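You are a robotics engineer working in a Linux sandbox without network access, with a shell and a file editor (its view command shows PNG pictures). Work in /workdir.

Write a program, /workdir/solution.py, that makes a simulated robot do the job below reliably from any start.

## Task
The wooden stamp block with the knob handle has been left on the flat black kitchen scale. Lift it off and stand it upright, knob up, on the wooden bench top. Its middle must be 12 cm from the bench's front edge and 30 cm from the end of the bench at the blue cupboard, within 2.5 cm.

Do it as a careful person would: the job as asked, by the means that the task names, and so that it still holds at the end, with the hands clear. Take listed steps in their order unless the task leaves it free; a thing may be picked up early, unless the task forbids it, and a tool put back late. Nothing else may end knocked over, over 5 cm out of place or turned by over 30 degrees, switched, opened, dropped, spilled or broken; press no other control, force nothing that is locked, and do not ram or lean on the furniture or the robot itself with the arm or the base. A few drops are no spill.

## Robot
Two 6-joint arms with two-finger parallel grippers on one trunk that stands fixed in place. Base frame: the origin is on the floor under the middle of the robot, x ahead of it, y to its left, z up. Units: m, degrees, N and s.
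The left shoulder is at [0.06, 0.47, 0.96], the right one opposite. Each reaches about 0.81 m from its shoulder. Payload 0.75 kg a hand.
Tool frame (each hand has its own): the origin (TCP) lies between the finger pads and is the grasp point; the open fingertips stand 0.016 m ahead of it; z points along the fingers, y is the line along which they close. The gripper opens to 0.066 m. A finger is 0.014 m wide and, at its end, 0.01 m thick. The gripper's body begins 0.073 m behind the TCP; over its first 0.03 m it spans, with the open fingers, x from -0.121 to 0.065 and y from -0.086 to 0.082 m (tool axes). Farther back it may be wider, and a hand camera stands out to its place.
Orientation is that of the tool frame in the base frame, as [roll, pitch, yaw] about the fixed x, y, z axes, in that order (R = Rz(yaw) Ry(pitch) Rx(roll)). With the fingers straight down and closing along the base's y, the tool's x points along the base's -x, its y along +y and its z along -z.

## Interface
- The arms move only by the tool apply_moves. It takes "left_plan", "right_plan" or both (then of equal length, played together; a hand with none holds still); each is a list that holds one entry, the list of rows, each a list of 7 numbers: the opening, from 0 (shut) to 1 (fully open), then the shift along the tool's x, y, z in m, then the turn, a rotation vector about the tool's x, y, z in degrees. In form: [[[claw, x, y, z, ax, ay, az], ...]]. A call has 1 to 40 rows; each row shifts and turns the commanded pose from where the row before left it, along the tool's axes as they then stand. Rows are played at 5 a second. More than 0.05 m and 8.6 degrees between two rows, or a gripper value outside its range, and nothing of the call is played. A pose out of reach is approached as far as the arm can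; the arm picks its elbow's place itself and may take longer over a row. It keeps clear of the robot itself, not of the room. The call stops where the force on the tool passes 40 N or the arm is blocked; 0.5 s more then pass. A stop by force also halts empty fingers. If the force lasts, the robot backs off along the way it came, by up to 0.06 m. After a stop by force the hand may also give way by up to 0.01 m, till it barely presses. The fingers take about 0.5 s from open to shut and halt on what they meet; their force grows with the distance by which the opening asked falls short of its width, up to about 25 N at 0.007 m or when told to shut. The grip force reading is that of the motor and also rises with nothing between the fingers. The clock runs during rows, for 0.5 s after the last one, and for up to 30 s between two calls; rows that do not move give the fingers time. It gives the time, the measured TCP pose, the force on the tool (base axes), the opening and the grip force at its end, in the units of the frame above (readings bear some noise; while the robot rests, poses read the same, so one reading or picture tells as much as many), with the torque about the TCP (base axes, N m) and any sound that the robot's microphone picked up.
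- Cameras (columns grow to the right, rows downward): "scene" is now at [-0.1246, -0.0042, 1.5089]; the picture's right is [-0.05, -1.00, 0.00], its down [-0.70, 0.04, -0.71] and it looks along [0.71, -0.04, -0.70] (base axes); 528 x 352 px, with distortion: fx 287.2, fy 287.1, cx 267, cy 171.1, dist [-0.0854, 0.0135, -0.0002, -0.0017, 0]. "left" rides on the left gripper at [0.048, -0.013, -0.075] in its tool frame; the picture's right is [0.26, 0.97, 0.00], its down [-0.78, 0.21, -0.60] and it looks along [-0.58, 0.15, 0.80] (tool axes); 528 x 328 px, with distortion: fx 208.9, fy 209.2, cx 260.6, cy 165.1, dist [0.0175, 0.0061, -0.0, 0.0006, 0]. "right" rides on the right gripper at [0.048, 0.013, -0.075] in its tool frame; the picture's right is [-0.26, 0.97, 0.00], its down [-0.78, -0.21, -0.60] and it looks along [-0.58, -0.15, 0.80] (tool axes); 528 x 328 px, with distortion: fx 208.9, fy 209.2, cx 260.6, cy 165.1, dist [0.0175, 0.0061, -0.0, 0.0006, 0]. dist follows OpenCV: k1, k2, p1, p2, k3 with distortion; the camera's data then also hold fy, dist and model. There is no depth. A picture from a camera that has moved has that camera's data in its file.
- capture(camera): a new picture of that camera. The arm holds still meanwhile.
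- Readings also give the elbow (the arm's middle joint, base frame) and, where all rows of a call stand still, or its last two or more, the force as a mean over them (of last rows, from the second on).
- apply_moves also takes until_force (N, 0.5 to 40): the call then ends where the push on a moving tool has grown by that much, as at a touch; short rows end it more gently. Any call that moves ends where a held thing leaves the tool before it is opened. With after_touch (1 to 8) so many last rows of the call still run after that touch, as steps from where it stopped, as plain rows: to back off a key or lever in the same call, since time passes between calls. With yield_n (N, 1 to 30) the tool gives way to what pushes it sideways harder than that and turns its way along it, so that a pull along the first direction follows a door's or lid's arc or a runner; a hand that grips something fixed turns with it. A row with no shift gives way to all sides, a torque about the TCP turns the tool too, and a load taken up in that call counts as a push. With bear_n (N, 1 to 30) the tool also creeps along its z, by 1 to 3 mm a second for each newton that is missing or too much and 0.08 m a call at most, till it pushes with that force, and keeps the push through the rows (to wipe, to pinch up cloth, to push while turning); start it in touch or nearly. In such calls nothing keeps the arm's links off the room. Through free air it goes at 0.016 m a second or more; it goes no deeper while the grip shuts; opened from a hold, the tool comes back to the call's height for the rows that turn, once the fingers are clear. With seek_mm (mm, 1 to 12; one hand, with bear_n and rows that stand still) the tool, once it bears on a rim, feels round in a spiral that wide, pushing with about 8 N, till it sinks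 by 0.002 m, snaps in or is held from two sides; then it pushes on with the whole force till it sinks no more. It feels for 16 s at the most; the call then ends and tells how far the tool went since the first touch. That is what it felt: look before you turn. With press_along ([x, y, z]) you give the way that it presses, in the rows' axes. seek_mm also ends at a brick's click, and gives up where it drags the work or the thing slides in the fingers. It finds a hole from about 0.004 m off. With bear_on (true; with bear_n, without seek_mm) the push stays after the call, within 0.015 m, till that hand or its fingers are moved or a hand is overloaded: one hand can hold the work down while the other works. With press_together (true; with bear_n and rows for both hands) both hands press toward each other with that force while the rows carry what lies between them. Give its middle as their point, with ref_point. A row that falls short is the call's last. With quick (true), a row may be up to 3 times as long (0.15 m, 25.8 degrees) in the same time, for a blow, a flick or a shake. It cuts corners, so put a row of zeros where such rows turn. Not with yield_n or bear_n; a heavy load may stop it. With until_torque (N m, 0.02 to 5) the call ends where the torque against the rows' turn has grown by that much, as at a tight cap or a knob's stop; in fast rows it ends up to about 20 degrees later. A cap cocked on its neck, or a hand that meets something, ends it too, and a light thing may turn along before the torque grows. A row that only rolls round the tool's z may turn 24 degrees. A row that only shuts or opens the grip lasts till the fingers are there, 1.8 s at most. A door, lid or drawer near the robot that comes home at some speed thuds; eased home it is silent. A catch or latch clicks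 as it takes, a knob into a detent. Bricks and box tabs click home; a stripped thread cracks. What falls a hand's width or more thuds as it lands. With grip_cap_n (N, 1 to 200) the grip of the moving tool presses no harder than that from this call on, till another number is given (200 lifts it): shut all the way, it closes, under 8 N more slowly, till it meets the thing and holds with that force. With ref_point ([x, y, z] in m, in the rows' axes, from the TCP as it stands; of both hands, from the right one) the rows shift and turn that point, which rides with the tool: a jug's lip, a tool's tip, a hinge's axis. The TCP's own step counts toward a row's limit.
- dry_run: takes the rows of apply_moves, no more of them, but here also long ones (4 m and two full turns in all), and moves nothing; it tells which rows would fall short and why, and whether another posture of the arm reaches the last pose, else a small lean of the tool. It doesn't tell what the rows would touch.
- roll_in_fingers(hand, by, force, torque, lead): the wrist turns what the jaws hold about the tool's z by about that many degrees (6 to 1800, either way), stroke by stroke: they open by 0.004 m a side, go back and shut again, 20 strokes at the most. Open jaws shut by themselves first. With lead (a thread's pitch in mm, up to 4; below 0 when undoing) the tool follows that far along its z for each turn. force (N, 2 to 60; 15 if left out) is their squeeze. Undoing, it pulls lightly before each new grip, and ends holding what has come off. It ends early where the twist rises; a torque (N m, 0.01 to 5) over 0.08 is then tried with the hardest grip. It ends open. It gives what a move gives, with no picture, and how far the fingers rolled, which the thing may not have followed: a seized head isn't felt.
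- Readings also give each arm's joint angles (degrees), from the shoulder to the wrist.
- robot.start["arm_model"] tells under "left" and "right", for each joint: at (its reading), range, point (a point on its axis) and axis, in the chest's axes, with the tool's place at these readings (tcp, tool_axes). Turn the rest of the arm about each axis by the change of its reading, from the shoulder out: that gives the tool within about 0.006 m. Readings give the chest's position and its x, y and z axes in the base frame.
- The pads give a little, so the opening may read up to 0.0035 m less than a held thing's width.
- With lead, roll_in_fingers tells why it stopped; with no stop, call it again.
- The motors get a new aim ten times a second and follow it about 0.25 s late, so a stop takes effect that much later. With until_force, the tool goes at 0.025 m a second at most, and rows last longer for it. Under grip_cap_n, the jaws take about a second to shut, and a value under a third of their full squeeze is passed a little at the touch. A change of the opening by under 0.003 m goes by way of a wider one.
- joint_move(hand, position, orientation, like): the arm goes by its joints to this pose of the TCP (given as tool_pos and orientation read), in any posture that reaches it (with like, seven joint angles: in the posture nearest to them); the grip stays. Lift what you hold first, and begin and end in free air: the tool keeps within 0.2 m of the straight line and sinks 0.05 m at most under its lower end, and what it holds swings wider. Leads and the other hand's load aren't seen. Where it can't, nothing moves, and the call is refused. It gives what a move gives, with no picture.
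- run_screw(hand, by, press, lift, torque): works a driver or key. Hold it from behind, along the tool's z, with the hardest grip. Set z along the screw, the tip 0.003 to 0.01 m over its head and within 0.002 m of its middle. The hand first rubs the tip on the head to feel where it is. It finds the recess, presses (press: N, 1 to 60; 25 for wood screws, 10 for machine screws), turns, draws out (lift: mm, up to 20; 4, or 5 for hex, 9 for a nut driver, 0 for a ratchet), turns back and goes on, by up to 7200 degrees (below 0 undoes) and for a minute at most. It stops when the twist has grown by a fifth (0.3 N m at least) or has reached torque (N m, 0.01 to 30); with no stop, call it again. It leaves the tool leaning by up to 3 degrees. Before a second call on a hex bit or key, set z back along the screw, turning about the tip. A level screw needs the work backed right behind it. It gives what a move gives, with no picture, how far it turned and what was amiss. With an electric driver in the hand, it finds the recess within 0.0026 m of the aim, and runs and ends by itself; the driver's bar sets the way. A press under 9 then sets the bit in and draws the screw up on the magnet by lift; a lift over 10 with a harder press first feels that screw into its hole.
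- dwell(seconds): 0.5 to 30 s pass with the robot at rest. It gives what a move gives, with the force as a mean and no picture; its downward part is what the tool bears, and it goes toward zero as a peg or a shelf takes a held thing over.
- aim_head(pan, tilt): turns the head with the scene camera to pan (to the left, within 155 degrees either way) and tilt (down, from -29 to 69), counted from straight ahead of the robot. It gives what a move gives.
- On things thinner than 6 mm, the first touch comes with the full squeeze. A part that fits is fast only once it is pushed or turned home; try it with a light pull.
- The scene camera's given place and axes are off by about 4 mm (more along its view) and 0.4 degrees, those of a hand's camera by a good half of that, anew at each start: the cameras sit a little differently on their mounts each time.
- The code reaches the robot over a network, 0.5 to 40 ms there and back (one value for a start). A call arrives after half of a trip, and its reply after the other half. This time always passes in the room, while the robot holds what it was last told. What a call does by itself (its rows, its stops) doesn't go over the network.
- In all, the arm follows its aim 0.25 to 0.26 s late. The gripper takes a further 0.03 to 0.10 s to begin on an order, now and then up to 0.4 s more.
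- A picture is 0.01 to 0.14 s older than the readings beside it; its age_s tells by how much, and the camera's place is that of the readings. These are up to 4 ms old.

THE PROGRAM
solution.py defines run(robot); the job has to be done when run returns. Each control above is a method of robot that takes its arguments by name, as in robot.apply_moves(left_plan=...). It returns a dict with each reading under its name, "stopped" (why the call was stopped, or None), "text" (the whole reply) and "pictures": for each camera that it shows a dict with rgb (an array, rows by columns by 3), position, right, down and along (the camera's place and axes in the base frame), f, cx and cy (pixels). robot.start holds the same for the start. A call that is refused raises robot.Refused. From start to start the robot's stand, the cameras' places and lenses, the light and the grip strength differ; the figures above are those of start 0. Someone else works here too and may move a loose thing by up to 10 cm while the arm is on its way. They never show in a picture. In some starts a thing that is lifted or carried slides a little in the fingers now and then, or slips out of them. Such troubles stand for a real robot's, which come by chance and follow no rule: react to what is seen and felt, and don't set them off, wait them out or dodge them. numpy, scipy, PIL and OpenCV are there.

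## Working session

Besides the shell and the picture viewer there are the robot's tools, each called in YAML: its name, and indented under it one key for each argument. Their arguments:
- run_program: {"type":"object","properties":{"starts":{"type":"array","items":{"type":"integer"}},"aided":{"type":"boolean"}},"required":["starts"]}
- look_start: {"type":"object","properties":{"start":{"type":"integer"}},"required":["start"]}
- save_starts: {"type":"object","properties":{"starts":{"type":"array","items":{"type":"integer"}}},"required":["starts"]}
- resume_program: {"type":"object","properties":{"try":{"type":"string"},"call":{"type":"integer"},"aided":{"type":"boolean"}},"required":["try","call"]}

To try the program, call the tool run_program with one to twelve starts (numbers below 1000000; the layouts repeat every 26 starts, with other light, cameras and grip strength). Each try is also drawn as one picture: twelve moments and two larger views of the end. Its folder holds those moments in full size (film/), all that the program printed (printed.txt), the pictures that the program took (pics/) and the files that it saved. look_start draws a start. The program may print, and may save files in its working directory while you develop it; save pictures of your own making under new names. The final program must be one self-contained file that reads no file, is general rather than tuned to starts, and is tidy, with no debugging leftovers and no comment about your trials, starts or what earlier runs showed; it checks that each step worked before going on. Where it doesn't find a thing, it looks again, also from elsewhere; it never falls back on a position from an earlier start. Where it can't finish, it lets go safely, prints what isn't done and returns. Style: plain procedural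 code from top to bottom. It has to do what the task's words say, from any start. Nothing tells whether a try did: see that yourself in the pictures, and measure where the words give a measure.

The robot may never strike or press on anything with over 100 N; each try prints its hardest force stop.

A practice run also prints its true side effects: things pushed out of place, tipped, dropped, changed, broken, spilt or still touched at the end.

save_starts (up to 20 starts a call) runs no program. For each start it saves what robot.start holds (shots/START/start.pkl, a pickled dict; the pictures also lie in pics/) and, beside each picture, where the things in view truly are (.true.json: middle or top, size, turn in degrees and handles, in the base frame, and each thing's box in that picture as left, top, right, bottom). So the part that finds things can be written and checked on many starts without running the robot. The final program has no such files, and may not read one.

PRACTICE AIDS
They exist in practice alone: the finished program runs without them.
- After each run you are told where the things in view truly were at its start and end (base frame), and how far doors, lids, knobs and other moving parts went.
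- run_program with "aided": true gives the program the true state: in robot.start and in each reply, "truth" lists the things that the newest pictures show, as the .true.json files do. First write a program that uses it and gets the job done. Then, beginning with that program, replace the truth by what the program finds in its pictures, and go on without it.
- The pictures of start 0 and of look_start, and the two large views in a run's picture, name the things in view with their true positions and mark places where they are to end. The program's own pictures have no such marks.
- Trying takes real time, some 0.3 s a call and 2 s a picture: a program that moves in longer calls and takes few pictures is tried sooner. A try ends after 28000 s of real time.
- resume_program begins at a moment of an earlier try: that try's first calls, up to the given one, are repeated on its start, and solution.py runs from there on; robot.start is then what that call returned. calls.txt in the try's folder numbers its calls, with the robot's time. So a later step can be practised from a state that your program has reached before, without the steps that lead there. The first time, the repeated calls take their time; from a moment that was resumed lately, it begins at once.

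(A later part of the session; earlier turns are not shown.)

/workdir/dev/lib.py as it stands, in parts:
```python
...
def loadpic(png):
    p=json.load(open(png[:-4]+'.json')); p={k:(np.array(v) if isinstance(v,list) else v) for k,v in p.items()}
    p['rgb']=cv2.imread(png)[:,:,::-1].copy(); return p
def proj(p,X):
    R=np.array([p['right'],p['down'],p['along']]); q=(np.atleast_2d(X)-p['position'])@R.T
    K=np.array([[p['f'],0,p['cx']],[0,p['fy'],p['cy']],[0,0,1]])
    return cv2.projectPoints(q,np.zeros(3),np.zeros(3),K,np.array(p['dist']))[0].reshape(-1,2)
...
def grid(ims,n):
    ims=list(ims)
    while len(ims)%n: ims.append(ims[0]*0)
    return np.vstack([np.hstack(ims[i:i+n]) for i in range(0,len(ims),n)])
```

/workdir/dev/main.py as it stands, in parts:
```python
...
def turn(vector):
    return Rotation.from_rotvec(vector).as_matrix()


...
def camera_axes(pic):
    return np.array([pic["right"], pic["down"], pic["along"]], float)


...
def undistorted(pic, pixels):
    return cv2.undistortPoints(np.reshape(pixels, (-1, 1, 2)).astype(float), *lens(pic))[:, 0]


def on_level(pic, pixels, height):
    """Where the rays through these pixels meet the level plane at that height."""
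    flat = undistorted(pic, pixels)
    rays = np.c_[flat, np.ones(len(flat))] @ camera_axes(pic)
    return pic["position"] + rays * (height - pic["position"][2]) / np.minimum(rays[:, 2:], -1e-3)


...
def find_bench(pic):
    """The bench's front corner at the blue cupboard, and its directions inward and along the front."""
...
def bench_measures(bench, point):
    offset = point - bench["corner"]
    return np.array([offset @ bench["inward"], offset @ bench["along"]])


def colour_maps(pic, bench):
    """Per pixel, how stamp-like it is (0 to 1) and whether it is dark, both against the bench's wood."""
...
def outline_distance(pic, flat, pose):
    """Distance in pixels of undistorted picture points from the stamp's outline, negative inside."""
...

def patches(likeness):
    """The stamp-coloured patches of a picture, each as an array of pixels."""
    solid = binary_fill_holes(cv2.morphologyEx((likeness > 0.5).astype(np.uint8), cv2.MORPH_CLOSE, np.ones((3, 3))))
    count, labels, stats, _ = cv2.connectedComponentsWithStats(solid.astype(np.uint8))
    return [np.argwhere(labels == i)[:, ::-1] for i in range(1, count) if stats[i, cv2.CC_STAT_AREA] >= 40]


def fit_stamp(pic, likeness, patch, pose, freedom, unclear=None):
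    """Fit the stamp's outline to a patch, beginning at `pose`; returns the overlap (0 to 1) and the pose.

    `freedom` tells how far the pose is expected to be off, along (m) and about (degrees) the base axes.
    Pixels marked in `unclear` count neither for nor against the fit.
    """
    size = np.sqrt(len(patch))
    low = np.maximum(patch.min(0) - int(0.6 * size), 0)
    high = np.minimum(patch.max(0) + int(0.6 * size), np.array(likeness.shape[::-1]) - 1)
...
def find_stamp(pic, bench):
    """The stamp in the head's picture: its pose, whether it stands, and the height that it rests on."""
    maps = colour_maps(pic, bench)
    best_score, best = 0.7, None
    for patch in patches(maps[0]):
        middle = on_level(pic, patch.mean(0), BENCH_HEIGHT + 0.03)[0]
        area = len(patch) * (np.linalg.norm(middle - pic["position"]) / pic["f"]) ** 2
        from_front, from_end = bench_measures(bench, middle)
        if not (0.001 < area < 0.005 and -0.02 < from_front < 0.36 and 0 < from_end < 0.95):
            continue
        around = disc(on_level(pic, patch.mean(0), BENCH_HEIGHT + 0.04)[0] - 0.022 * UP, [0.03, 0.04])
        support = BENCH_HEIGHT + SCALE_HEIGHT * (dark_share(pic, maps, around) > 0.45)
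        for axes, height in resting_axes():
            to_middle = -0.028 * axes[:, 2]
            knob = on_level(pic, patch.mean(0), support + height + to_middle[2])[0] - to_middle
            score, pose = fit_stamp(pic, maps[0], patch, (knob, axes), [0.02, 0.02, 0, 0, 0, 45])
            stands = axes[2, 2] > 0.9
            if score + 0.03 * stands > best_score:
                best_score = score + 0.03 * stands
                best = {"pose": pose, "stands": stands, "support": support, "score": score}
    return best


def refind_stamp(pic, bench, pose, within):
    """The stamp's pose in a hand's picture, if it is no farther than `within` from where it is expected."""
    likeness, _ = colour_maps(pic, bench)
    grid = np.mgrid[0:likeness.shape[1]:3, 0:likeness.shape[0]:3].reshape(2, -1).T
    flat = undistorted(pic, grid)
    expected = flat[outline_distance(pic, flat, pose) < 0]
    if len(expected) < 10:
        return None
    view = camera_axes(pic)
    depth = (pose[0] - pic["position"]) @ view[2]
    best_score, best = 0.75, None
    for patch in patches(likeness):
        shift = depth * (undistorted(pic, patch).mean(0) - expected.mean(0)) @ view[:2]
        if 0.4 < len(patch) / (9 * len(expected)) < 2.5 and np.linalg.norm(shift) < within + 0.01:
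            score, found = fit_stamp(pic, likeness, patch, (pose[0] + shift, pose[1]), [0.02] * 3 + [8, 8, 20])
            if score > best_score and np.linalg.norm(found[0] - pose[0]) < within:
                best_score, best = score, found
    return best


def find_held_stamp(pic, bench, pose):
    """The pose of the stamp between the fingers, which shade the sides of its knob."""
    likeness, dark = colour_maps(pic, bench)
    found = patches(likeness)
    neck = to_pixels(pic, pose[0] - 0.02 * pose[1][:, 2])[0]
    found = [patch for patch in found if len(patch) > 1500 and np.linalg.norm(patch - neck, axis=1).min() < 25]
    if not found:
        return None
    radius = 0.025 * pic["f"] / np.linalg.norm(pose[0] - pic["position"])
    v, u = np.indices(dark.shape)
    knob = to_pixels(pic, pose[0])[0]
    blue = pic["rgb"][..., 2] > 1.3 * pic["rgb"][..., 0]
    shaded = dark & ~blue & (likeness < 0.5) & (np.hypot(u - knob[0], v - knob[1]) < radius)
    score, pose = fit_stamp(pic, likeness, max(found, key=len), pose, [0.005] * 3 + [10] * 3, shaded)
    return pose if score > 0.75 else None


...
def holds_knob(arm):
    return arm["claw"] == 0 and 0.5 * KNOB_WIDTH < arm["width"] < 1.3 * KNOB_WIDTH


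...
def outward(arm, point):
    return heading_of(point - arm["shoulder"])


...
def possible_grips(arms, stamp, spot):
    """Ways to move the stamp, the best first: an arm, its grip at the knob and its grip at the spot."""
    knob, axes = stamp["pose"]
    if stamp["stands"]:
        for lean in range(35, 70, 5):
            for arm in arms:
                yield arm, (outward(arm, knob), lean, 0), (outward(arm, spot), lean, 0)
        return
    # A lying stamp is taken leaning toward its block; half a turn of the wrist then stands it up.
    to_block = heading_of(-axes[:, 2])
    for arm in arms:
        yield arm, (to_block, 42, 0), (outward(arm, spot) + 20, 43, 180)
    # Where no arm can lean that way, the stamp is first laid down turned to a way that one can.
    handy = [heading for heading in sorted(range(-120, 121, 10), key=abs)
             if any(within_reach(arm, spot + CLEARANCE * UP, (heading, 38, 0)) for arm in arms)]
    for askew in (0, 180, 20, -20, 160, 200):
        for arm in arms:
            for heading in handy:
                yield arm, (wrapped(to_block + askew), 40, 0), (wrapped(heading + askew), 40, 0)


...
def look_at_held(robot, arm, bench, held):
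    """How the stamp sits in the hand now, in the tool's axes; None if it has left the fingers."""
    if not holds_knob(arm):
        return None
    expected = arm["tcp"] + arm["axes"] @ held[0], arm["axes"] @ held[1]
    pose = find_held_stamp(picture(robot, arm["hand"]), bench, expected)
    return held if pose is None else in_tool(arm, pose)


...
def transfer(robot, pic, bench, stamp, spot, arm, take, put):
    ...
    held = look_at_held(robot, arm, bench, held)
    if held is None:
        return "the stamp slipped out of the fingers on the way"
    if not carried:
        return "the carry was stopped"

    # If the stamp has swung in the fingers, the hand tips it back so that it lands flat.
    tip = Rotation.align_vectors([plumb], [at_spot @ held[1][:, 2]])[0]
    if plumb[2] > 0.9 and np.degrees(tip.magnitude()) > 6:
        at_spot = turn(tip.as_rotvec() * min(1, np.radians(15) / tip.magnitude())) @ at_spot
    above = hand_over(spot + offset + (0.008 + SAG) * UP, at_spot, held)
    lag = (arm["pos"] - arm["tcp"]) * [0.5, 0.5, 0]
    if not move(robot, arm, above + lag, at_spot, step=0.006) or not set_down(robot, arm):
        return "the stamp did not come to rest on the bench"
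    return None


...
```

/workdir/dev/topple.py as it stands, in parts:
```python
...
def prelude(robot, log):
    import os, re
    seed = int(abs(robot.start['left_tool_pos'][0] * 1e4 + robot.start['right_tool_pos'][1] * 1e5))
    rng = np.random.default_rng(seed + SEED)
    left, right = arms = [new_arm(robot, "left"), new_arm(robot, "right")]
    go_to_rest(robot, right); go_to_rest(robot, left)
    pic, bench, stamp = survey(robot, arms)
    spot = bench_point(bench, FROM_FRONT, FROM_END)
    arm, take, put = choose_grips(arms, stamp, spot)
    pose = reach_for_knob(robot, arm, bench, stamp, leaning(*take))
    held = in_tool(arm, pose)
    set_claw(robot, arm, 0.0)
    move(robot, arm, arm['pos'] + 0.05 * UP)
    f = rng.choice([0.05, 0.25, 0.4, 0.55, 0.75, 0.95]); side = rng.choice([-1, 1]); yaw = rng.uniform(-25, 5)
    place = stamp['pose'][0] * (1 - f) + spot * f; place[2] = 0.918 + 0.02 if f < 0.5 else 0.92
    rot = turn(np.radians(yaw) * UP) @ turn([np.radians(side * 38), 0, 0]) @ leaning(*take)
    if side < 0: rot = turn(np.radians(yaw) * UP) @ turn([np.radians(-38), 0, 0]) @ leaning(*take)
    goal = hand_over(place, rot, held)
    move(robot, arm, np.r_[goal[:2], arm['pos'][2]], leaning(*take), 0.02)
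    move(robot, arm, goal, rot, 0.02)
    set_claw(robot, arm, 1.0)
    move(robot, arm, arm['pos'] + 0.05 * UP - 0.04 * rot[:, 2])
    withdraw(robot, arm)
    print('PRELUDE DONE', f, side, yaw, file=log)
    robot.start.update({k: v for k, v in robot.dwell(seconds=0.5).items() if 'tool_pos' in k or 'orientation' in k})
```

```bash
cd /workdir && cat > dev/show.py <<'E'
import sys,re
# condensed log: after the prelude, the vision results, grips, and the calls where the opening changes or something stops
for d in sys.argv[1:]:
    print('==',d); t=open(d+'/log.txt').read()
    if 'PRELUDE DONE' in t: t=t[t.index('PRELUDE DONE'):]
    lastw=None; true=''
    for l in t.split('\n'):
        m=re.search(r'TRUE.*',l); true=m.group(0) if m else true
        if 'find_stamp' in l and 'refind' not in l or 'choose' in l or 'held_stamp' in l or 'PRELUDE' in l or 'None' in l: print(l.strip()[:95], true if 'find' in l else '')
        m=re.search(r' w ([\d.\-]+)',l)
        if m:
            w=float(m.group(1))
            if 'stop' in l or "['" in l or (lastw is not None and abs(w-lastw)>0.002): print(' ',re.sub(r'\] \[.*?\] F','] F',l.replace('apply ',''))[:260])
            lastw=w
E
python dev/show.py runs/010_start{0,1,3}
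```

```text
== runs/010_start0
PRELUDE DONE 0.55 1 -3.53244341170727 
find_stamp [ 0.4434 -0.0119  0.915 ] axis [ -3. -57.] yaw -3 stands False on 0.900 score 0.78 TRUE [0.441, -0.013, 0.916] yaw 0.0 tilt 89
choose_grips right [87. 42.  0.] [ 70.  43. 180.] 
refind_stamp None TRUE [0.391, -0.051, 0.916] yaw 0.0 tilt 89
find_stamp [ 0.3938 -0.0499  0.915 ] axis [ -2. -57.] yaw -2 stands False on 0.900 score 0.81 TRUE [0.391, -0.051, 0.916] yaw 0.0 tilt 89
choose_grips right [88. 42.  0.] [ 70.  43. 180.] 
  42 r 52.7 [0.3942, -0.0461, 0.9263] F [-10.1, -8.5, 0.6] w 0.0293    TRUE [0.395, -0.049, 0.916] yaw 4.0 tilt 89
find_held_stamp [ 0.4004 -0.0299  0.9322] axis [ -4. -54.] yaw -9 TRUE [0.397, -0.05, 0.938] yaw 4.0 tilt 87
find_held_stamp None TRUE [0.394, -0.084, 0.99] yaw 166.0 tilt 10
  59 r 71.3 [0.3879, -0.084, 0.9656] F [-3.8, -4.2, 2.0] w 0.0661    TRUE [0.404, -0.04, 0.924] yaw 166.0 tilt 81
find_stamp [ 0.407  -0.0478  0.915 ] axis [16. 55.] yaw 164 stands False on 0.900 score 0.81 TRUE [0.404, -0.043, 0.916] yaw 166.0 tilt 89
choose_grips left [-106.   42.    0.] [-39.  43. 180.] 
  72 l 88.4 [0.4017, -0.0494, 0.9165] F [-11.6, 12.2, 1.1] w 0.0297    TRUE [0.406, -0.044, 0.916] yaw 164.0 tilt 89
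find_held_stamp [ 0.401  -0.0628  0.9265] axis [ 6. 55.] yaw 169 TRUE [0.405, -0.044, 0.942] yaw 164.0 tilt 88
find_held_stamp [ 0.3824 -0.0774  0.9851] axis [2. 4.] yaw 9 TRUE [0.386, -0.065, 0.998] yaw 50.0 tilt 6
  86 l 107.3 [0.3804, -0.077, 0.9603] F [3.7, -9.1, 2.8] w 0.0658    TRUE [0.375, -0.063, 0.961] yaw 49.0 tilt 0
find_stamp [ 0.3762 -0.0653  0.961 ] axis [0. 0.] yaw 48 stands True on 0.900 score 0.96 TRUE [0.375, -0.063, 0.961] yaw 49.0 tilt 0
choose_grips right [52. 35.  0.] [46. 35.  0.] 
  99 r 124.8 [0.3737, -0.0493, 0.9622] F [-8.2, -11.7, 0.9] w 0.0298    TRUE [0.377, -0.064, 0.961] yaw 49.0 tilt 1
find_held_stamp [ 0.3743 -0.0529  0.9923] axis [ 2. -3.] yaw 47 TRUE [0.378, -0.062, 0.985] yaw 49.0 tilt 2
find_held_stamp [ 0.4143 -0.0898  0.983 ] axis [ 3. -3.] yaw 42 TRUE [0.417, -0.099, 0.977] yaw 43.0 tilt 2
  109 r 133.2 [0.4144, -0.0883, 0.9619] F [-7.2, -7.3, -4.0] w 0.0659    TRUE [0.415, -0.1, 0.961] yaw 41.0 tilt 0
find_stamp [ 0.4159 -0.1023  0.961 ] axis [0. 0.] yaw 42 stands True on 0.900 score 0.94 TRUE [0.415, -0.1, 0.961] yaw 41.0 tilt 0
== runs/010_start1
PRELUDE DONE 0.05 -1 -17.65848394451205 
find_stamp None TRUE [0.516, 0.225, 0.934] yaw -8.0 tilt 89
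find_stamp None TRUE [0.516, 0.225, 0.934] yaw -8.0 tilt 89
find_stamp None TRUE [0.516, 0.225, 0.934] yaw -8.0 tilt 89
find_stamp None TRUE [0.516, 0.225, 0.934] yaw -8.0 tilt 89
find_stamp None TRUE [0.516, 0.225, 0.934] yaw -8.0 tilt 89
find_stamp None TRUE [0.516, 0.225, 0.934] yaw -8.0 tilt 89
find_stamp [0.5163 0.2408 0.933 ] axis [ 5. 57.] yaw 175 stands False on 0.918 score 0.70 TRUE [0.516, 0.225, 0.934] yaw -8.0 tilt 89
choose_grips left [-95.  42.   0.] [-32.  43. 180.] 
  47 l 61.0 [0.5118, 0.2189, 0.9407] F [7.4, -1.3, 7.8] w 0.0297    TRUE [0.514, 0.224, 0.934] yaw -7.0 tilt 90
find_held_stamp [0.512  0.2206 0.9541] axis [-4. 57.] yaw -176 TRUE [0.513, 0.224, 0.955] yaw -7.0 tilt 89
find_held_stamp [ 0.442  -0.0436  1.0083] axis [10.  5.] yaw 63 TRUE [0.438, -0.046, 1.016] yaw -122.0 tilt 5
  60 l 78.3 [0.4342, -0.0381, 0.9576] F [-5.4, 11.2, -0.5] w 0.0654    TRUE [0.442, -0.04, 0.961] yaw -122.0 tilt 0
find_stamp [ 0.4527 -0.0386  0.961 ] axis [0. 0.] yaw 47 stands True on 0.900 score 0.81 TRUE [0.442, -0.04, 0.961] yaw -122.0 tilt 0
choose_grips right [48. 35.  0.] [46. 35.  0.] 
  73 r 96.0 [0.4457, -0.0403, 0.9497] F [-10.5, -11.5, 0.6] w 0.0296    TRUE [0.442, -0.039, 0.961] yaw -122.0 tilt 0
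find_held_stamp [ 0.4468 -0.0418  0.976 ] axis [ 0. -0.] yaw 60 TRUE [0.443, -0.038, 0.984] yaw -122.0 tilt 2
find_held_stamp [ 0.4604 -0.0503  0.9822] axis [-0.  0.] yaw 57 TRUE [0.458, -0.047, 0.988] yaw -124.0 tilt 1
  86 r 106.7 [0.4695, -0.045, 0.9493] F [-3.8, -2.4, -2.3] w 0.066    TRUE [0.466, -0.044, 0.961] yaw -124.0 tilt 0
find_stamp [ 0.4771 -0.0429  0.961 ] axis [0. 0.] yaw 46 stands True on 0.900 score 0.82 TRUE [0.466, -0.044, 0.961] yaw -124.0 tilt 0
== runs/010_start3
PRELUDE DONE 0.55 1 -22.085472679398876 
find_stamp [ 0.4635 -0.0075  0.915 ] axis [ -3. -57.] yaw -3 stands False on 0.900 score 0.75 TRUE [0.451, -0.014, 0.916] yaw 1.0 tilt 89
choose_grips right [87. 42.  0.] [ 69.  43. 180.] 
  34 r 41.2 [0.4488, -0.0118, 0.9231] F [-15.2, -13.2, 0.9] w 0.0289    TRUE [0.451, -0.013, 0.916] yaw 0.0 tilt 89
find_held_stamp [0.4496 0.0019 0.925 ] axis [ -4. -57.] yaw -4 TRUE [0.45, -0.013, 0.935] yaw 0.0 tilt 88
find_held_stamp [ 0.3806 -0.0781  0.9821] axis [4. 4.] yaw -171 TRUE [0.385, -0.086, 0.992] yaw 163.0 tilt 8
  50 r 59.7 [0.3825, -0.086, 0.966] F [-2.0, 0.2, 0.4] w 0.066    TRUE [0.386, -0.086, 0.961] yaw 163.0 tilt 0
find_stamp [ 0.3958 -0.0821  0.961 ] axis [0. 0.] yaw 163 stands True on 0.900 score 0.94 TRUE [0.386, -0.086, 0.961] yaw 163.0 tilt 0
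choose_grips right [49. 35.  0.] [46. 35.  0.] 
  63 r 74.8 [0.3847, -0.0776, 0.9565] F [-3.7, -3.4, 1.6] w 0.0298    TRUE [0.387, -0.086, 0.961] yaw 163.0 tilt 0
find_held_stamp [ 0.3819 -0.0813  0.9884] axis [-2. -1.] yaw 164 TRUE [0.387, -0.085, 0.987] yaw 163.0 tilt 2
find_held_stamp [ 0.4096 -0.0984  0.9904] axis [-6. -8.] yaw 160 TRUE [0.417, -0.097, 0.991] yaw 160.0 tilt 0
  73 r 83.0 [0.4213, -0.084, 0.9615] F [-4.2, -6.8, -1.0] w 0.0659    TRUE [0.418, -0.097, 0.961] yaw 173.0 tilt 0
find_stamp [ 0.4275 -0.0934  0.961 ] axis [0. 0.] yaw -7 stands True on 0.900 score 0.95 TRUE [0.418, -0.097, 0.961] yaw 173.0 tilt 0
```

View /workdir/runs/010_start0/film.png

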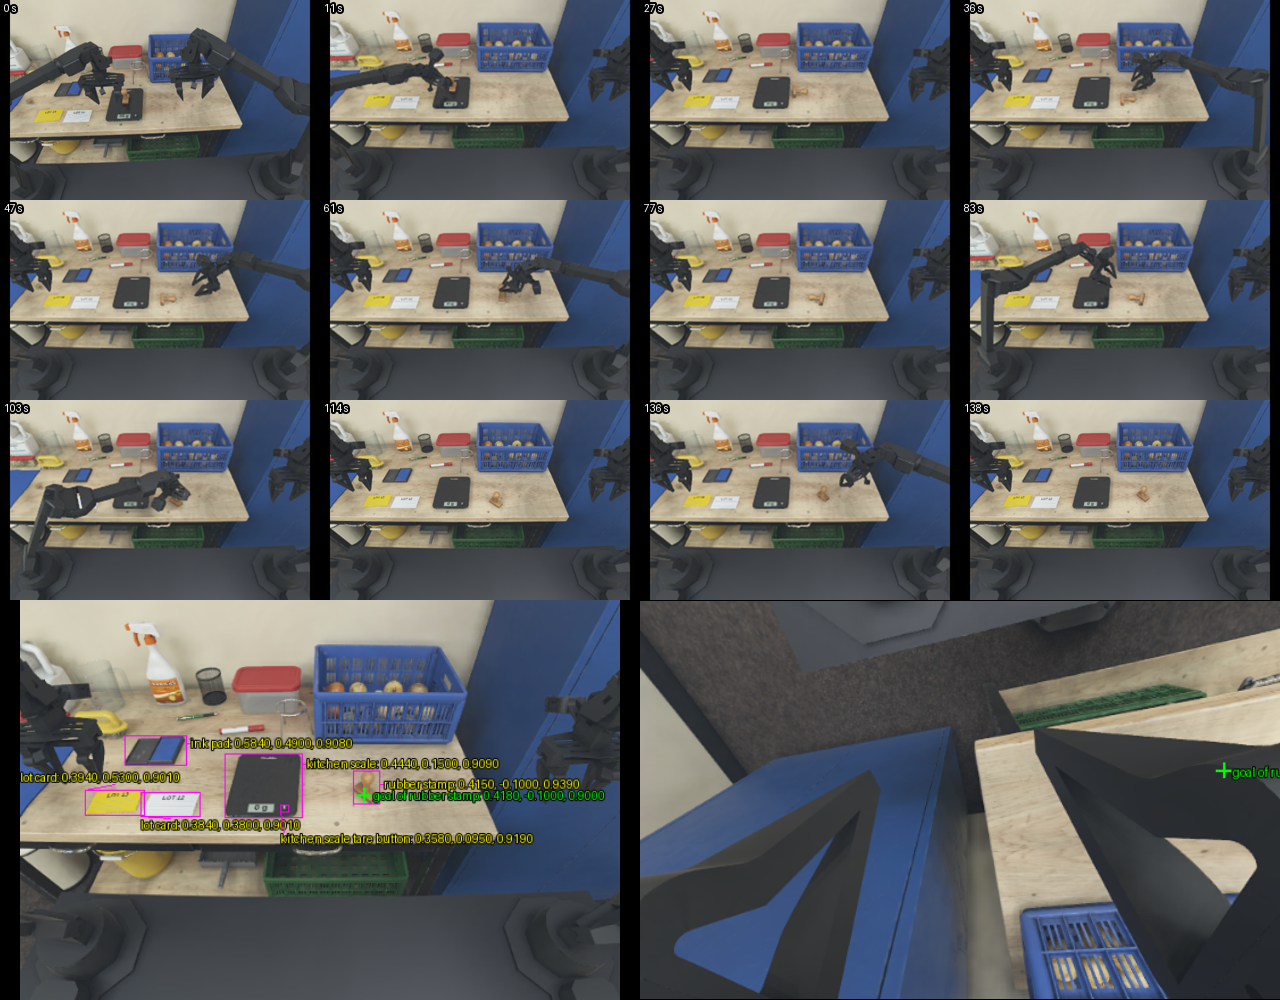

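```bash
cd /workdir && sed -n '/PRELUDE/,$p' runs/010_start0/log.txt | grep -E "^(2[4-9]|4[3-9]|5[0-9]) (apply|joint)" | sed -e 's/apply //' | cut -c1-170; cat dev/lib.py | head -40; for s in 0 1 3; do ls runs/010_start$s/pics | grep png | tr '\n' ' '; echo; done
```

```text
26 r 33.9 [0.437, -0.1086, 0.9928] [179.3, 41.0, -94.0] F [-12.3, -8.2, -2.2] w 0.066    TRUE [0.441, -0.013, 0.916] yaw 0.0 tilt 89
28 r 35.8 [0.4497, -0.05, 0.9635] [178.7, 41.1, -93.7] F [-12.4, -11.4, -0.6] w 0.066    TRUE [0.391, -0.051, 0.916] yaw 0.0 tilt 89
43 r 54.3 [0.3956, -0.0455, 0.9494] [177.3, 39.4, -94.4] F [1.8, 1.1, -9.4] w 0.0293    TRUE [0.397, -0.05, 0.938] yaw 4.0 tilt 87
45 r 60.9 [0.3896, -0.0871, 0.9992] [-178.7, -40.7, 68.9] F [10.1, 9.2, -3.6] w 0.0293    TRUE [0.394, -0.084, 0.99] yaw 166.0 tilt 10
47 r 62.3 [0.3883, -0.0869, 0.9993] [-178.3, -28.7, 68.9] F [-10.7, -10.8, -2.7] w 0.0293    TRUE [0.393, -0.088, 0.989] yaw 166.0 tilt 23
48 r 63.1 [0.3892, -0.0861, 0.9979] [-178.4, -28.7, 69.0] F [-2.1, -4.1, 3.1] w 0.0293    TRUE [0.394, -0.087, 0.988] yaw 166.0 tilt 23
49 r 63.8 [0.3896, -0.0851, 0.9952] [-178.6, -28.8, 69.0] F [1.6, 0.1, 5.0] w 0.0293    TRUE [0.394, -0.086, 0.985] yaw 165.0 tilt 23
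50 r 64.5 [0.3891, -0.0852, 0.9914] [-178.6, -28.8, 69.2] F [0.9, 1.4, 5.5] w 0.0293    TRUE [0.394, -0.086, 0.982] yaw 166.0 tilt 23
51 r 65.2 [0.3891, -0.0855, 0.9877] [-178.6, -28.9, 69.1] F [0.3, 0.4, 6.1] w 0.0293    TRUE [0.393, -0.086, 0.978] yaw 166.0 tilt 23
52 r 66.0 [0.3893, -0.0853, 0.9835] [-178.6, -28.8, 69.1] F [1.1, 0.1, 6.6] w 0.0293    TRUE [0.394, -0.086, 0.974] yaw 166.0 tilt 23
53 r 66.7 [0.3889, -0.0853, 0.9785] [-178.7, -28.8, 69.2] F [0.8, 1.2, 5.1] w 0.0293    TRUE [0.393, -0.086, 0.969] yaw 166.0 tilt 23
54 r 67.4 [0.3888, -0.0857, 0.9746] [-178.7, -28.8, 69.2] F [1.5, 0.6, 5.8] w 0.0293    TRUE [0.393, -0.086, 0.965] yaw 166.0 tilt 23
55 r 68.2 [0.3891, -0.0854, 0.9713] [-178.7, -28.9, 69.1] F [1.6, 0.4, 7.0] w 0.0293    TRUE [0.394, -0.086, 0.962] yaw 166.0 tilt 23
56 r 68.9 [0.3895, -0.0837, 0.9706] [-178.7, -29.5, 69.2] F [2.6, 2.9, 9.3] w 0.0293    TRUE [0.394, -0.084, 0.961] yaw 166.0 tilt 24
57 r 69.6 [0.3894, -0.0825, 0.9699] [-178.9, -29.9, 69.4] F [3.0, 3.6, 11.3] w 0.0293    TRUE [0.394, -0.083, 0.961] yaw 166.0 tilt 25
58 r 70.3 [0.3892, -0.0822, 0.9698] [-178.9, -30.0, 69.4] F [-0.7, -0.2, 5.6] w 0.0293    TRUE [0.394, -0.083, 0.96] yaw 166.0 tilt 26
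59 r 71.3 [0.3879, -0.084, 0.9656] [-178.4, -29.1, 69.4] F [-3.8, -4.2, 2.0] w 0.0661    TRUE [0.404, -0.04, 0.924] yaw 166.0 tilt 81
import pickle, json, numpy as np, cv2, sys
from scipy.spatial.transform import Rotation as Ro
np.set_printoptions(precision=4,suppress=True,linewidth=200)
def load(s): return pickle.load(open(f'/workdir/shots/{s}/start.pkl','rb'))
def truth(s):
    T={}
    for c in ('scene','left','right'):
        for t in json.load(open(f'/workdir/shots/{s}/pics/000_{c}.true.json'))['things']: T[t['name']]=t
    return T
def loadpic(png):
    p=json.load(open(png[:-4]+'.json')); p={k:(np.array(v) if isinstance(v,list) else v) for k,v in p.items()}
    p['rgb']=cv2.imread(png)[:,:,::-1].copy(); return p
def proj(p,X):
    R=np.array([p['right'],p['down'],p['along']]); q=(np.atleast_2d(X)-p['position'])@R.T
    K=np.array([[p['f'],0,p['cx']],[0,p['fy'],p['cy']],[0,0,1]])
    return cv2.projectPoints(q,np.zeros(3),np.zeros(3),K,np.array(p['dist']))[0].reshape(-1,2)
def ray(p,uv):
    K=np.array([[p['f'],0,p['cx']],[0,p['fy'],p['cy']],[0,0,1]])
    n=cv2.undistortPoints(np.array(uv,float).reshape(-1,1,2),K,np.array(p['dist'])).reshape(-1,2)
    R=np.array([p['right'],p['down'],p['along']])
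    return np.c_[n,np.ones(len(n))]@R
def onplane(p,uv,z):
    r=ray(p,uv); return p['position']+r*((z-p['position'][2])/r[:,2:])
def grid(ims,n):
    ims=list(ims)
    while len(ims)%n: ims.append(ims[0]*0)
    return np.vstack([np.hstack(ims[i:i+n]) for i in range(0,len(ims),n)])
000_left.png 000_right.png 000_scene.png 004_scene.png 006_left.png 009_left.png 011_left.png 013_left.png 029_scene.png 031_right.png 034_right.png 039_scene.png 042_right.png 044_right.png 046_right.png 048_right.png 052_right.png 055_right.png 075_scene.png 078_left.png 080_left.png 082_left.png 084_left.png 088_left.png 091_left.png 107_scene.png 109_right.png 112_right.png 114_right.png 116_right.png 119_right.png 122_right.png 133_scene.png 
000_left.png 000_right.png 000_scene.png 004_scene.png 006_left.png 009_left.png 011_left.png 013_left.png 029_scene.png 031_scene.png 033_scene.png 035_scene.png 037_scene.png 039_scene.png 041_left.png 046_left.png 048_left.png 050_left.png 052_left.png 056_left.png 059_left.png 074_scene.png 077_right.png 079_right.png 081_right.png 083_right.png 087_right.png 089_right.png 104_scene.png 
000_left.png 000_right.png 000_scene.png 004_scene.png 006_left.png 009_left.png 011_left.png 013_left.png 029_scene.png 032_right.png 034_right.png 036_right.png 038_right.png 042_right.png 045_right.png 063_scene.png 065_right.png 068_right.png 070_right.png 072_right.png 076_right.png 078_right.png 090_scene.png 
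```

```bash
cd /workdir && cat > dev/t4.py <<'E'
import sys; sys.path.insert(0,'/workdir/dev')
from lib import *; import main as m
ims=[]
for d,sc,names in (('010_start0','039',['048_right','052_right','055_right']),('010_start3','063',['072_right','076_right','078_right'])):
    b=m.find_bench(loadpic(f'runs/{d}/pics/{sc}_scene.png'))
    for n in names:
        p=loadpic(f'runs/{d}/pics/{n}.png'); L,D=m.colour_maps(p,b)
        im=p['rgb'].copy(); c,_=cv2.findContours((L>.5).astype(np.uint8),cv2.RETR_LIST,cv2.CHAIN_APPROX_NONE); cv2.drawContours(im,c,-1,(0,255,0),1)
        ims.append(im[0:260,130:430])
for d,sc,X in (('010_start1','029',[.516,.2,.93]),('010_start3','029',[.451,.01,.916]),('010_start0','039',[.391,-.03,.916])):
    p=loadpic(f'runs/{d}/pics/{sc}_scene.png'); b=m.find_bench(p); L,D=m.colour_maps(p,b); u,v=proj(p,X)[0].astype(int)
    a=cv2.resize(p['rgb'][v-22:v+21,u-25:u+25],(300,260),interpolation=cv2.INTER_NEAREST); l=cv2.resize((L[v-22:v+21,u-25:u+25]>.5).astype(np.uint8),(300,260),interpolation=cv2.INTER_NEAREST)
    c,_=cv2.findContours(l,cv2.RETR_LIST,cv2.CHAIN_APPROX_NONE); cv2.drawContours(a,c,-1,(0,255,0),1); ims.append(a)
cv2.imwrite('dev/v.png',grid(ims,3)[:,:,::-1])
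E
python dev/t4.py
```

```text
(no output)
```

View /workdir/dev/v.png

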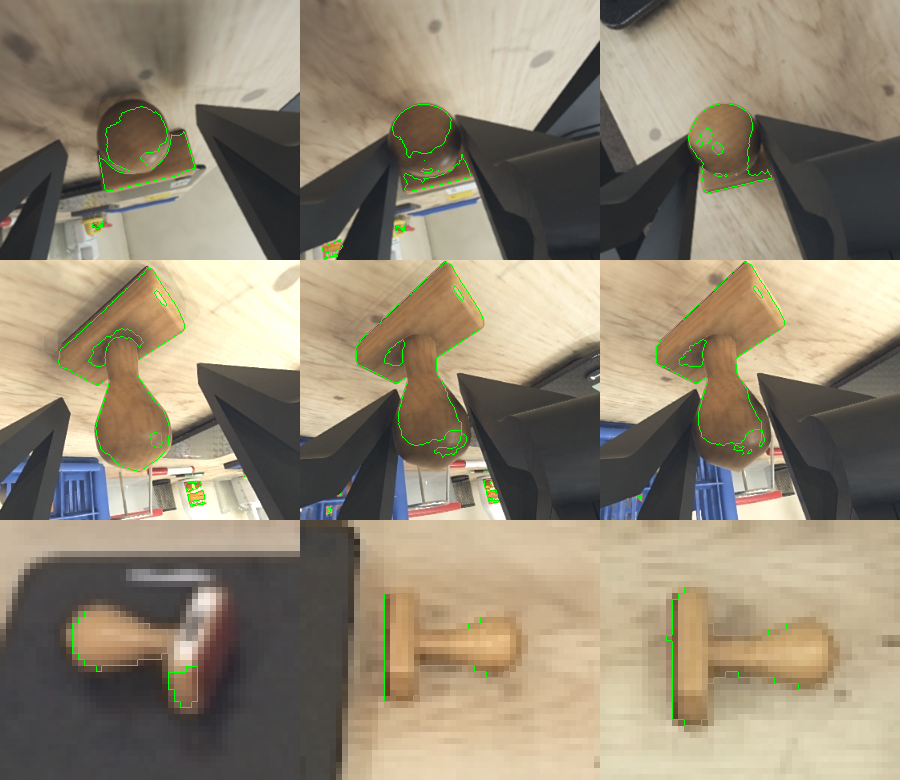

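```bash
cd /workdir && cat > dev/t5.py <<'E'
# in-hand fits against the last fit before the grip, in the camera's frame
import sys,re,glob,pickle,os; sys.path.insert(0,'/workdir/dev')
from lib import *; import main as m
from multiprocessing import Pool
def cases(d):
    pics=sorted(glob.glob(d+'/pics/*.png'))[3:]; out=[]; i=-1; lines=open(d+'/log.txt').read().split('\n'); last=None
    for l in lines:
        if ' capture ' in l:
            i+=1
            if 'scene' in l: sc=pics[i]
        r=re.match(r'\s+(refind_stamp|find_held_stamp) (?:None|\[(.*?)\] axis \[(.*?)\] yaw (\S+))',l)
        if not r: continue
        if r.group(1)=='refind_stamp':
            last=None
            if r.group(2):
                ax=np.radians(np.array(r.group(3).split(),float))
                if np.linalg.norm(ax)<.3:
                    z=np.r_[ax,np.sqrt(1-ax@ax)]; R=Ro.align_vectors([z],[[0,0,1]])[0].as_matrix()@m.turn(np.radians(float(r.group(4)))*m.UP)
                    last=(pics[i],(np.array(r.group(2).split(),float),R))
        elif last: out.append((sc,)+last+(pics[i],))
    return out
def one(c):
    sc,pre,pose,now=c; b=m.find_bench(loadpic(sc)); p0=loadpic(pre); p=loadpic(now)
    T=m.camera_axes(p).T@m.camera_axes(p0); e=(p['position']+T@(pose[0]-p0['position']),T@pose[1])
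    f=m.find_held_stamp(p,b,e)
    if f is None: return now,None
    return now,np.r_[(f[0]-e[0])*1000,np.degrees(f[1][:2,2]-e[1][:2,2])]
if __name__=='__main__':
    C=[c for d in sorted(glob.glob('runs/0*')) if os.path.exists(d+'/log.txt') and d[5:8]>='006' for c in cases(d)]
    with Pool(8) as P: R=P.map(one,C)
    A=np.array([r for n,r in R if r is not None and 'start28' not in n]); t=np.hypot(A[:,3],A[:,4])
    print(len(C),'none',sum(r is None for n,r in R),'mean',A.mean(0).round(1),'sd',A.std(0).round(1),'tilt max',np.sort(t)[-5:].round(1))
    for n,r in R:
        if r is None or np.hypot(*r[3:])>6 or np.linalg.norm(r[:3])>6: print(n,None if r is None else r.round(0))
E
nproc; OMP_NUM_THREADS=1 python dev/t5.py
```

```text
2
43 none 0 mean [-1.5  0.8 -0.  -0.1 -0.2] sd [1.8 2.4 1.2 1.5 2.1] tilt max [4.5 5.4 5.5 5.7 6.5]
runs/007_start24/pics/018_left.png [-1.  3.  2.  2. -6.]
runs/008_start28/pics/018_left.png [  1.  -5. -16.  -2.   2.]
runs/008_start33/pics/018_left.png [-5.  6. -1.  0.  6.]
runs/010_start3/pics/078_right.png [-3. -7. -2. -2. -5.]
```

```bash
cd /workdir && cp dev/main.py dev/main_keep.py && for v in 1 2 3; do python - $v <<'E'
import sys
v=sys.argv[1]; s=open('dev/main_keep.py').read()
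old='''    blue = pic["rgb"][..., 2] > 1.3 * pic["rgb"][..., 0]
    shaded = dark & ~blue & (likeness < 0.5) & (np.hypot(u - knob[0], v - knob[1]) < radius)
'''
new={'1':'''    shaded = (likeness < 0.5) & (np.hypot(u - knob[0], v - knob[1]) < radius * 0.8)
''','2':'''    shaded = (likeness < 0.9) & (np.hypot(u - knob[0], v - knob[1]) < radius * 0.72)
''','3':'''    shaded = (np.hypot(u - knob[0], v - knob[1]) < radius * 0.72)
'''}[v]
assert old in s
open('dev/main.py','w').write(s.replace(old,new))
E
echo variant $v; OMP_NUM_THREADS=1 python dev/t5.py; done; cp dev/main_keep.py dev/main.py
```

```text
variant 1
43 none 0 mean [-1.9  1.3  1.2  0.4 -0.3] sd [1.7 2.4 1.7 1.5 2.4] tilt max [5.  5.6 5.6 7.3 7.4]
runs/007_start17/pics/018_left.png [-1.  4.  5.  1. -7.]
runs/007_start18/pics/018_left.png [-4.  4.  6.  1. -5.]
runs/007_start24/pics/018_left.png [-4.  5.  6.  1. -7.]
runs/008_start28/pics/018_left.png [ -1.  -3. -12.  -1.   2.]
runs/008_start33/pics/018_left.png [-6.  7.  1.  1.  5.]
variant 2
43 none 0 mean [-1.9  1.4  1.2  0.4 -0.1] sd [1.3 2.  1.  1.7 2.3] tilt max [ 4.9  4.9  5.5  5.7 11.5]
runs/007_start24/pics/018_left.png [ -2.   3.   4.   5. -10.]
runs/008_start28/pics/018_left.png [ -0.  -3. -13.  -1.   2.]
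runs/008_start33/pics/018_left.png [-5.  6.  1.  2.  5.]
variant 3
43 none 1 mean [-1.7  1.1  1.1  0.5 -0.1] sd [1.5 1.9 0.9 1.5 2.1] tilt max [4.1 4.8 4.9 5.6 9.5]
runs/007_start17/pics/018_left.png [ 1.  0.  3.  1. -9.]
runs/007_start24/pics/018_left.png None
runs/008_start28/pics/018_left.png [ -1.  -3. -12.  -1.   2.]
runs/008_start33/pics/018_left.png [-5.  6.  1.  2.  5.]
```

```bash
cd /workdir && python - <<'E'
p='dev/main.py'; s=open(p).read()
old=s[s.index("def patches(likeness):"):s.index("def fit_stamp(")]
s=s.replace(old,'''def patches(likeness):
    """The stamp-coloured patches of a picture, each as an array of pixels. Small gaps don't part a patch."""
    solid = binary_fill_holes(cv2.morphologyEx((likeness > 0.5).astype(np.uint8), cv2.MORPH_CLOSE, np.ones((3, 3))))
    _, labels = cv2.connectedComponents(cv2.dilate(solid.astype(np.uint8), np.ones((3, 3))))
    labels *= solid
    return [np.argwhere(labels == i)[:, ::-1] for i in np.flatnonzero(np.bincount(labels.ravel()) >= 40) if i]


''')
s=s.replace("best_score, best = 0.7, None","best_score, best = 0.6, None")
s=s.replace('''    if not holds_knob(arm):
        return None
    expected =''','''    if not holds_knob(arm):
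        return None
    if held[1][0, 2] > 0 or held[1][2, 2] > 0:
        return held  # taken up lying: the camera sees too little of the block
    expected =''')
s=s.replace('''    if plumb[2] > 0.9 and np.degrees(tip.magnitude()) > 6:''','''    if np.degrees(tip.magnitude()) > 10:''')
s=s.replace("(outward(arm, spot) + 20, 43, 180)","(outward(arm, spot) + 20, 46, 180)")
open(p,'w').write(s)
E
cat > dev/t6.py <<'E'
# head fits on all saved head pictures: every patch that passes the filter
import sys,re,glob,os; sys.path.insert(0,'/workdir/dev')
from lib import *; import main as m
from multiprocessing import Pool
def one(f):
    p=loadpic(f); b=m.find_bench(p)
    if b is None: return f,None,[]
    P=m.patches; out=[]; allp=P(m.colour_maps(p,b)[0])
    for q in allp:
        m.patches=lambda L:[q]
        s=m.find_stamp(p,b)
        if s: out.append((round(s['score'],2),bool(s['stands']),s['support'],np.round(m.bench_measures(b,s['pose'][0]),3).tolist()))
    m.patches=P
    return f,b,out
if __name__=='__main__':
    F=[f for pat in sys.argv[1:] for f in sorted(glob.glob(pat+'/pics/*_scene.png')) if '000_' not in f]
    with Pool(2) as P: R=P.map(one,F)
    sc=[]
    for f,b,o in R:
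        if len(o)==1 and o[0][1] and o[0][0]>.8: sc.append(o[0][0])
        else: print(f,b is not None,o)
    print(len(R),len(sc))
E
OMP_NUM_THREADS=1 python dev/t6.py 'runs/00[6-9]*' 'runs/01*'; OMP_NUM_THREADS=1 python dev/t5.py
```

```text
runs/007_start16/pics/004_scene.png True [(np.float64(0.78), True, np.float64(0.918), [0.168, 0.554])]
runs/007_start23/pics/004_scene.png True [(np.float64(0.78), True, np.float64(0.918), [0.166, 0.548])]
runs/008_start27/pics/004_scene.png True [(np.float64(0.77), True, np.float64(0.918), [0.165, 0.547])]
runs/008_start28/pics/004_scene.png True [(np.float64(0.75), True, np.float64(0.918), [0.162, 0.538])]
runs/008_start30/pics/004_scene.png True [(np.float64(0.71), True, np.float64(0.918), [0.167, 0.552])]
runs/008_start32/pics/004_scene.png True [(np.float64(0.78), True, np.float64(0.918), [0.166, 0.55])]
runs/008_start33/pics/004_scene.png True [(np.float64(0.78), True, np.float64(0.918), [0.164, 0.548])]
runs/009_start28/pics/004_scene.png True [(np.float64(0.78), True, np.float64(0.918), [0.161, 0.538])]
runs/009_start28/pics/024_scene.png True [(np.float64(0.8), True, np.float64(0.918), [0.16, 0.542])]
runs/010_start0/pics/029_scene.png True [(np.float64(0.78), False, np.float64(0.9), [0.143, 0.39])]
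runs/010_start0/pics/039_scene.png True [(np.float64(0.81), False, np.float64(0.9), [0.094, 0.352])]
runs/010_start0/pics/075_scene.png True [(np.float64(0.81), False, np.float64(0.9), [0.107, 0.354])]
runs/010_start1/pics/029_scene.png True []
runs/010_start1/pics/031_scene.png True []
runs/010_start1/pics/033_scene.png True []
runs/010_start1/pics/035_scene.png True []
runs/010_start1/pics/037_scene.png True []
runs/010_start1/pics/039_scene.png True []
runs/010_start3/pics/029_scene.png True [(np.float64(0.75), False, np.float64(0.9), [0.153, 0.386])]
81 62
43 none 0 mean [-1.5  0.8 -0.  -0.1 -0.2] sd [1.8 2.5 1.2 1.5 2.2] tilt max [4.5 5.4 5.7 6.5 6.5]
runs/007_start24/pics/018_left.png [-1.  3.  2.  2. -6.]
runs/008_start28/pics/018_left.png [  1.  -5. -16.  -2.   2.]
runs/008_start33/pics/018_left.png [-5.  6. -1.  0.  6.]
runs/010_start3/pics/078_right.png [-3. -7. -2. -3. -6.]
```

```bash
cd /workdir && cat > dev/t7.py <<'E'
import sys; sys.path.insert(0,'/workdir/dev')
from lib import *; import main as m
ims=[]
for d,sc,X in (('010_start1','029',[.516,.2,.93]),('008_start30','004',[.512,.2,.95]),('008_start28','004',[.462,.2,.95]),('008_start27','004',[.512,.2,.95])):
    p=loadpic(f'runs/{d}/pics/{sc}_scene.png'); b=m.find_bench(p); L,D=m.colour_maps(p,b); u,v=proj(p,X)[0].astype(int)
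    a=cv2.resize(p['rgb'][v-22:v+22,u-22:u+22],(264,264),interpolation=cv2.INTER_NEAREST)
    M=np.zeros(L.shape,np.uint8)
    for i,q in enumerate(m.patches(L)):
        M[q[:,1],q[:,0]]=1
        if np.linalg.norm(q.mean(0)-[u,v])<20:
            mid=m.on_level(p,q.mean(0),.93)[0]; print(d,len(q),len(q)*(np.linalg.norm(mid-p['position'])/p['f'])**2)
    l=cv2.resize(M[v-22:v+22,u-22:u+22],(264,264),interpolation=cv2.INTER_NEAREST)
    c,_=cv2.findContours(l,cv2.RETR_LIST,cv2.CHAIN_APPROX_NONE); cv2.drawContours(a,c,-1,(0,255,0),1)
    s=m.find_stamp(p,b)
    if s:
        g=np.mgrid[0:264,0:264][::-1].reshape(2,-1).T; d_=m.outline_distance(p,m.undistorted(p,(g+.5)/6-.5+[u-22,v-22]),s['pose']).reshape(264,264)
        c,_=cv2.findContours((d_<0).astype(np.uint8),cv2.RETR_LIST,cv2.CHAIN_APPROX_NONE); cv2.drawContours(a,c,-1,(255,0,255),1); print(s['score'])
    ims.append(a)
cv2.imwrite('dev/v.png',grid(ims,4)[:,:,::-1])
E
python dev/t7.py
```

```text
010_start1 143 0.0013720995002384064
008_start30 115 0.0016931133762759867
0.70625
008_start28 177 0.0018477354763987203
0.7489361702127659
008_start27 145 0.0018960139143107328
0.7675675675675676
```

View /workdir/dev/v.png

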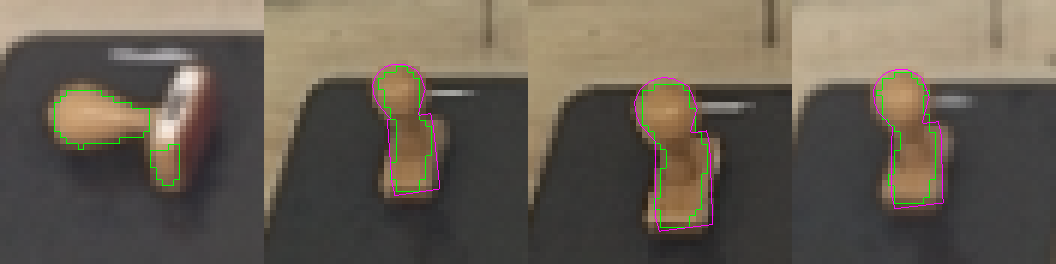

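```bash
cd /workdir && python - <<'E'
p='dev/main.py'; s=open(p).read()
s=s.replace("best_score, best = 0.75, None","best_score, best = 0.65, None")
open(p,'w').write(s)
t=open('dev/topple.py').read()
t=t.replace("    place = stamp","    side = 1 if f < 0.3 else -1 if f > 0.7 else side\n    place = stamp").replace("38","42")
open('dev/topple.py','w').write(t)
E
(cat dev/main.py; echo "SEED=1"; cat dev/topple.py dev/hook.py) > solution.py; python -c "import solution"
```

```text
(no output)
```

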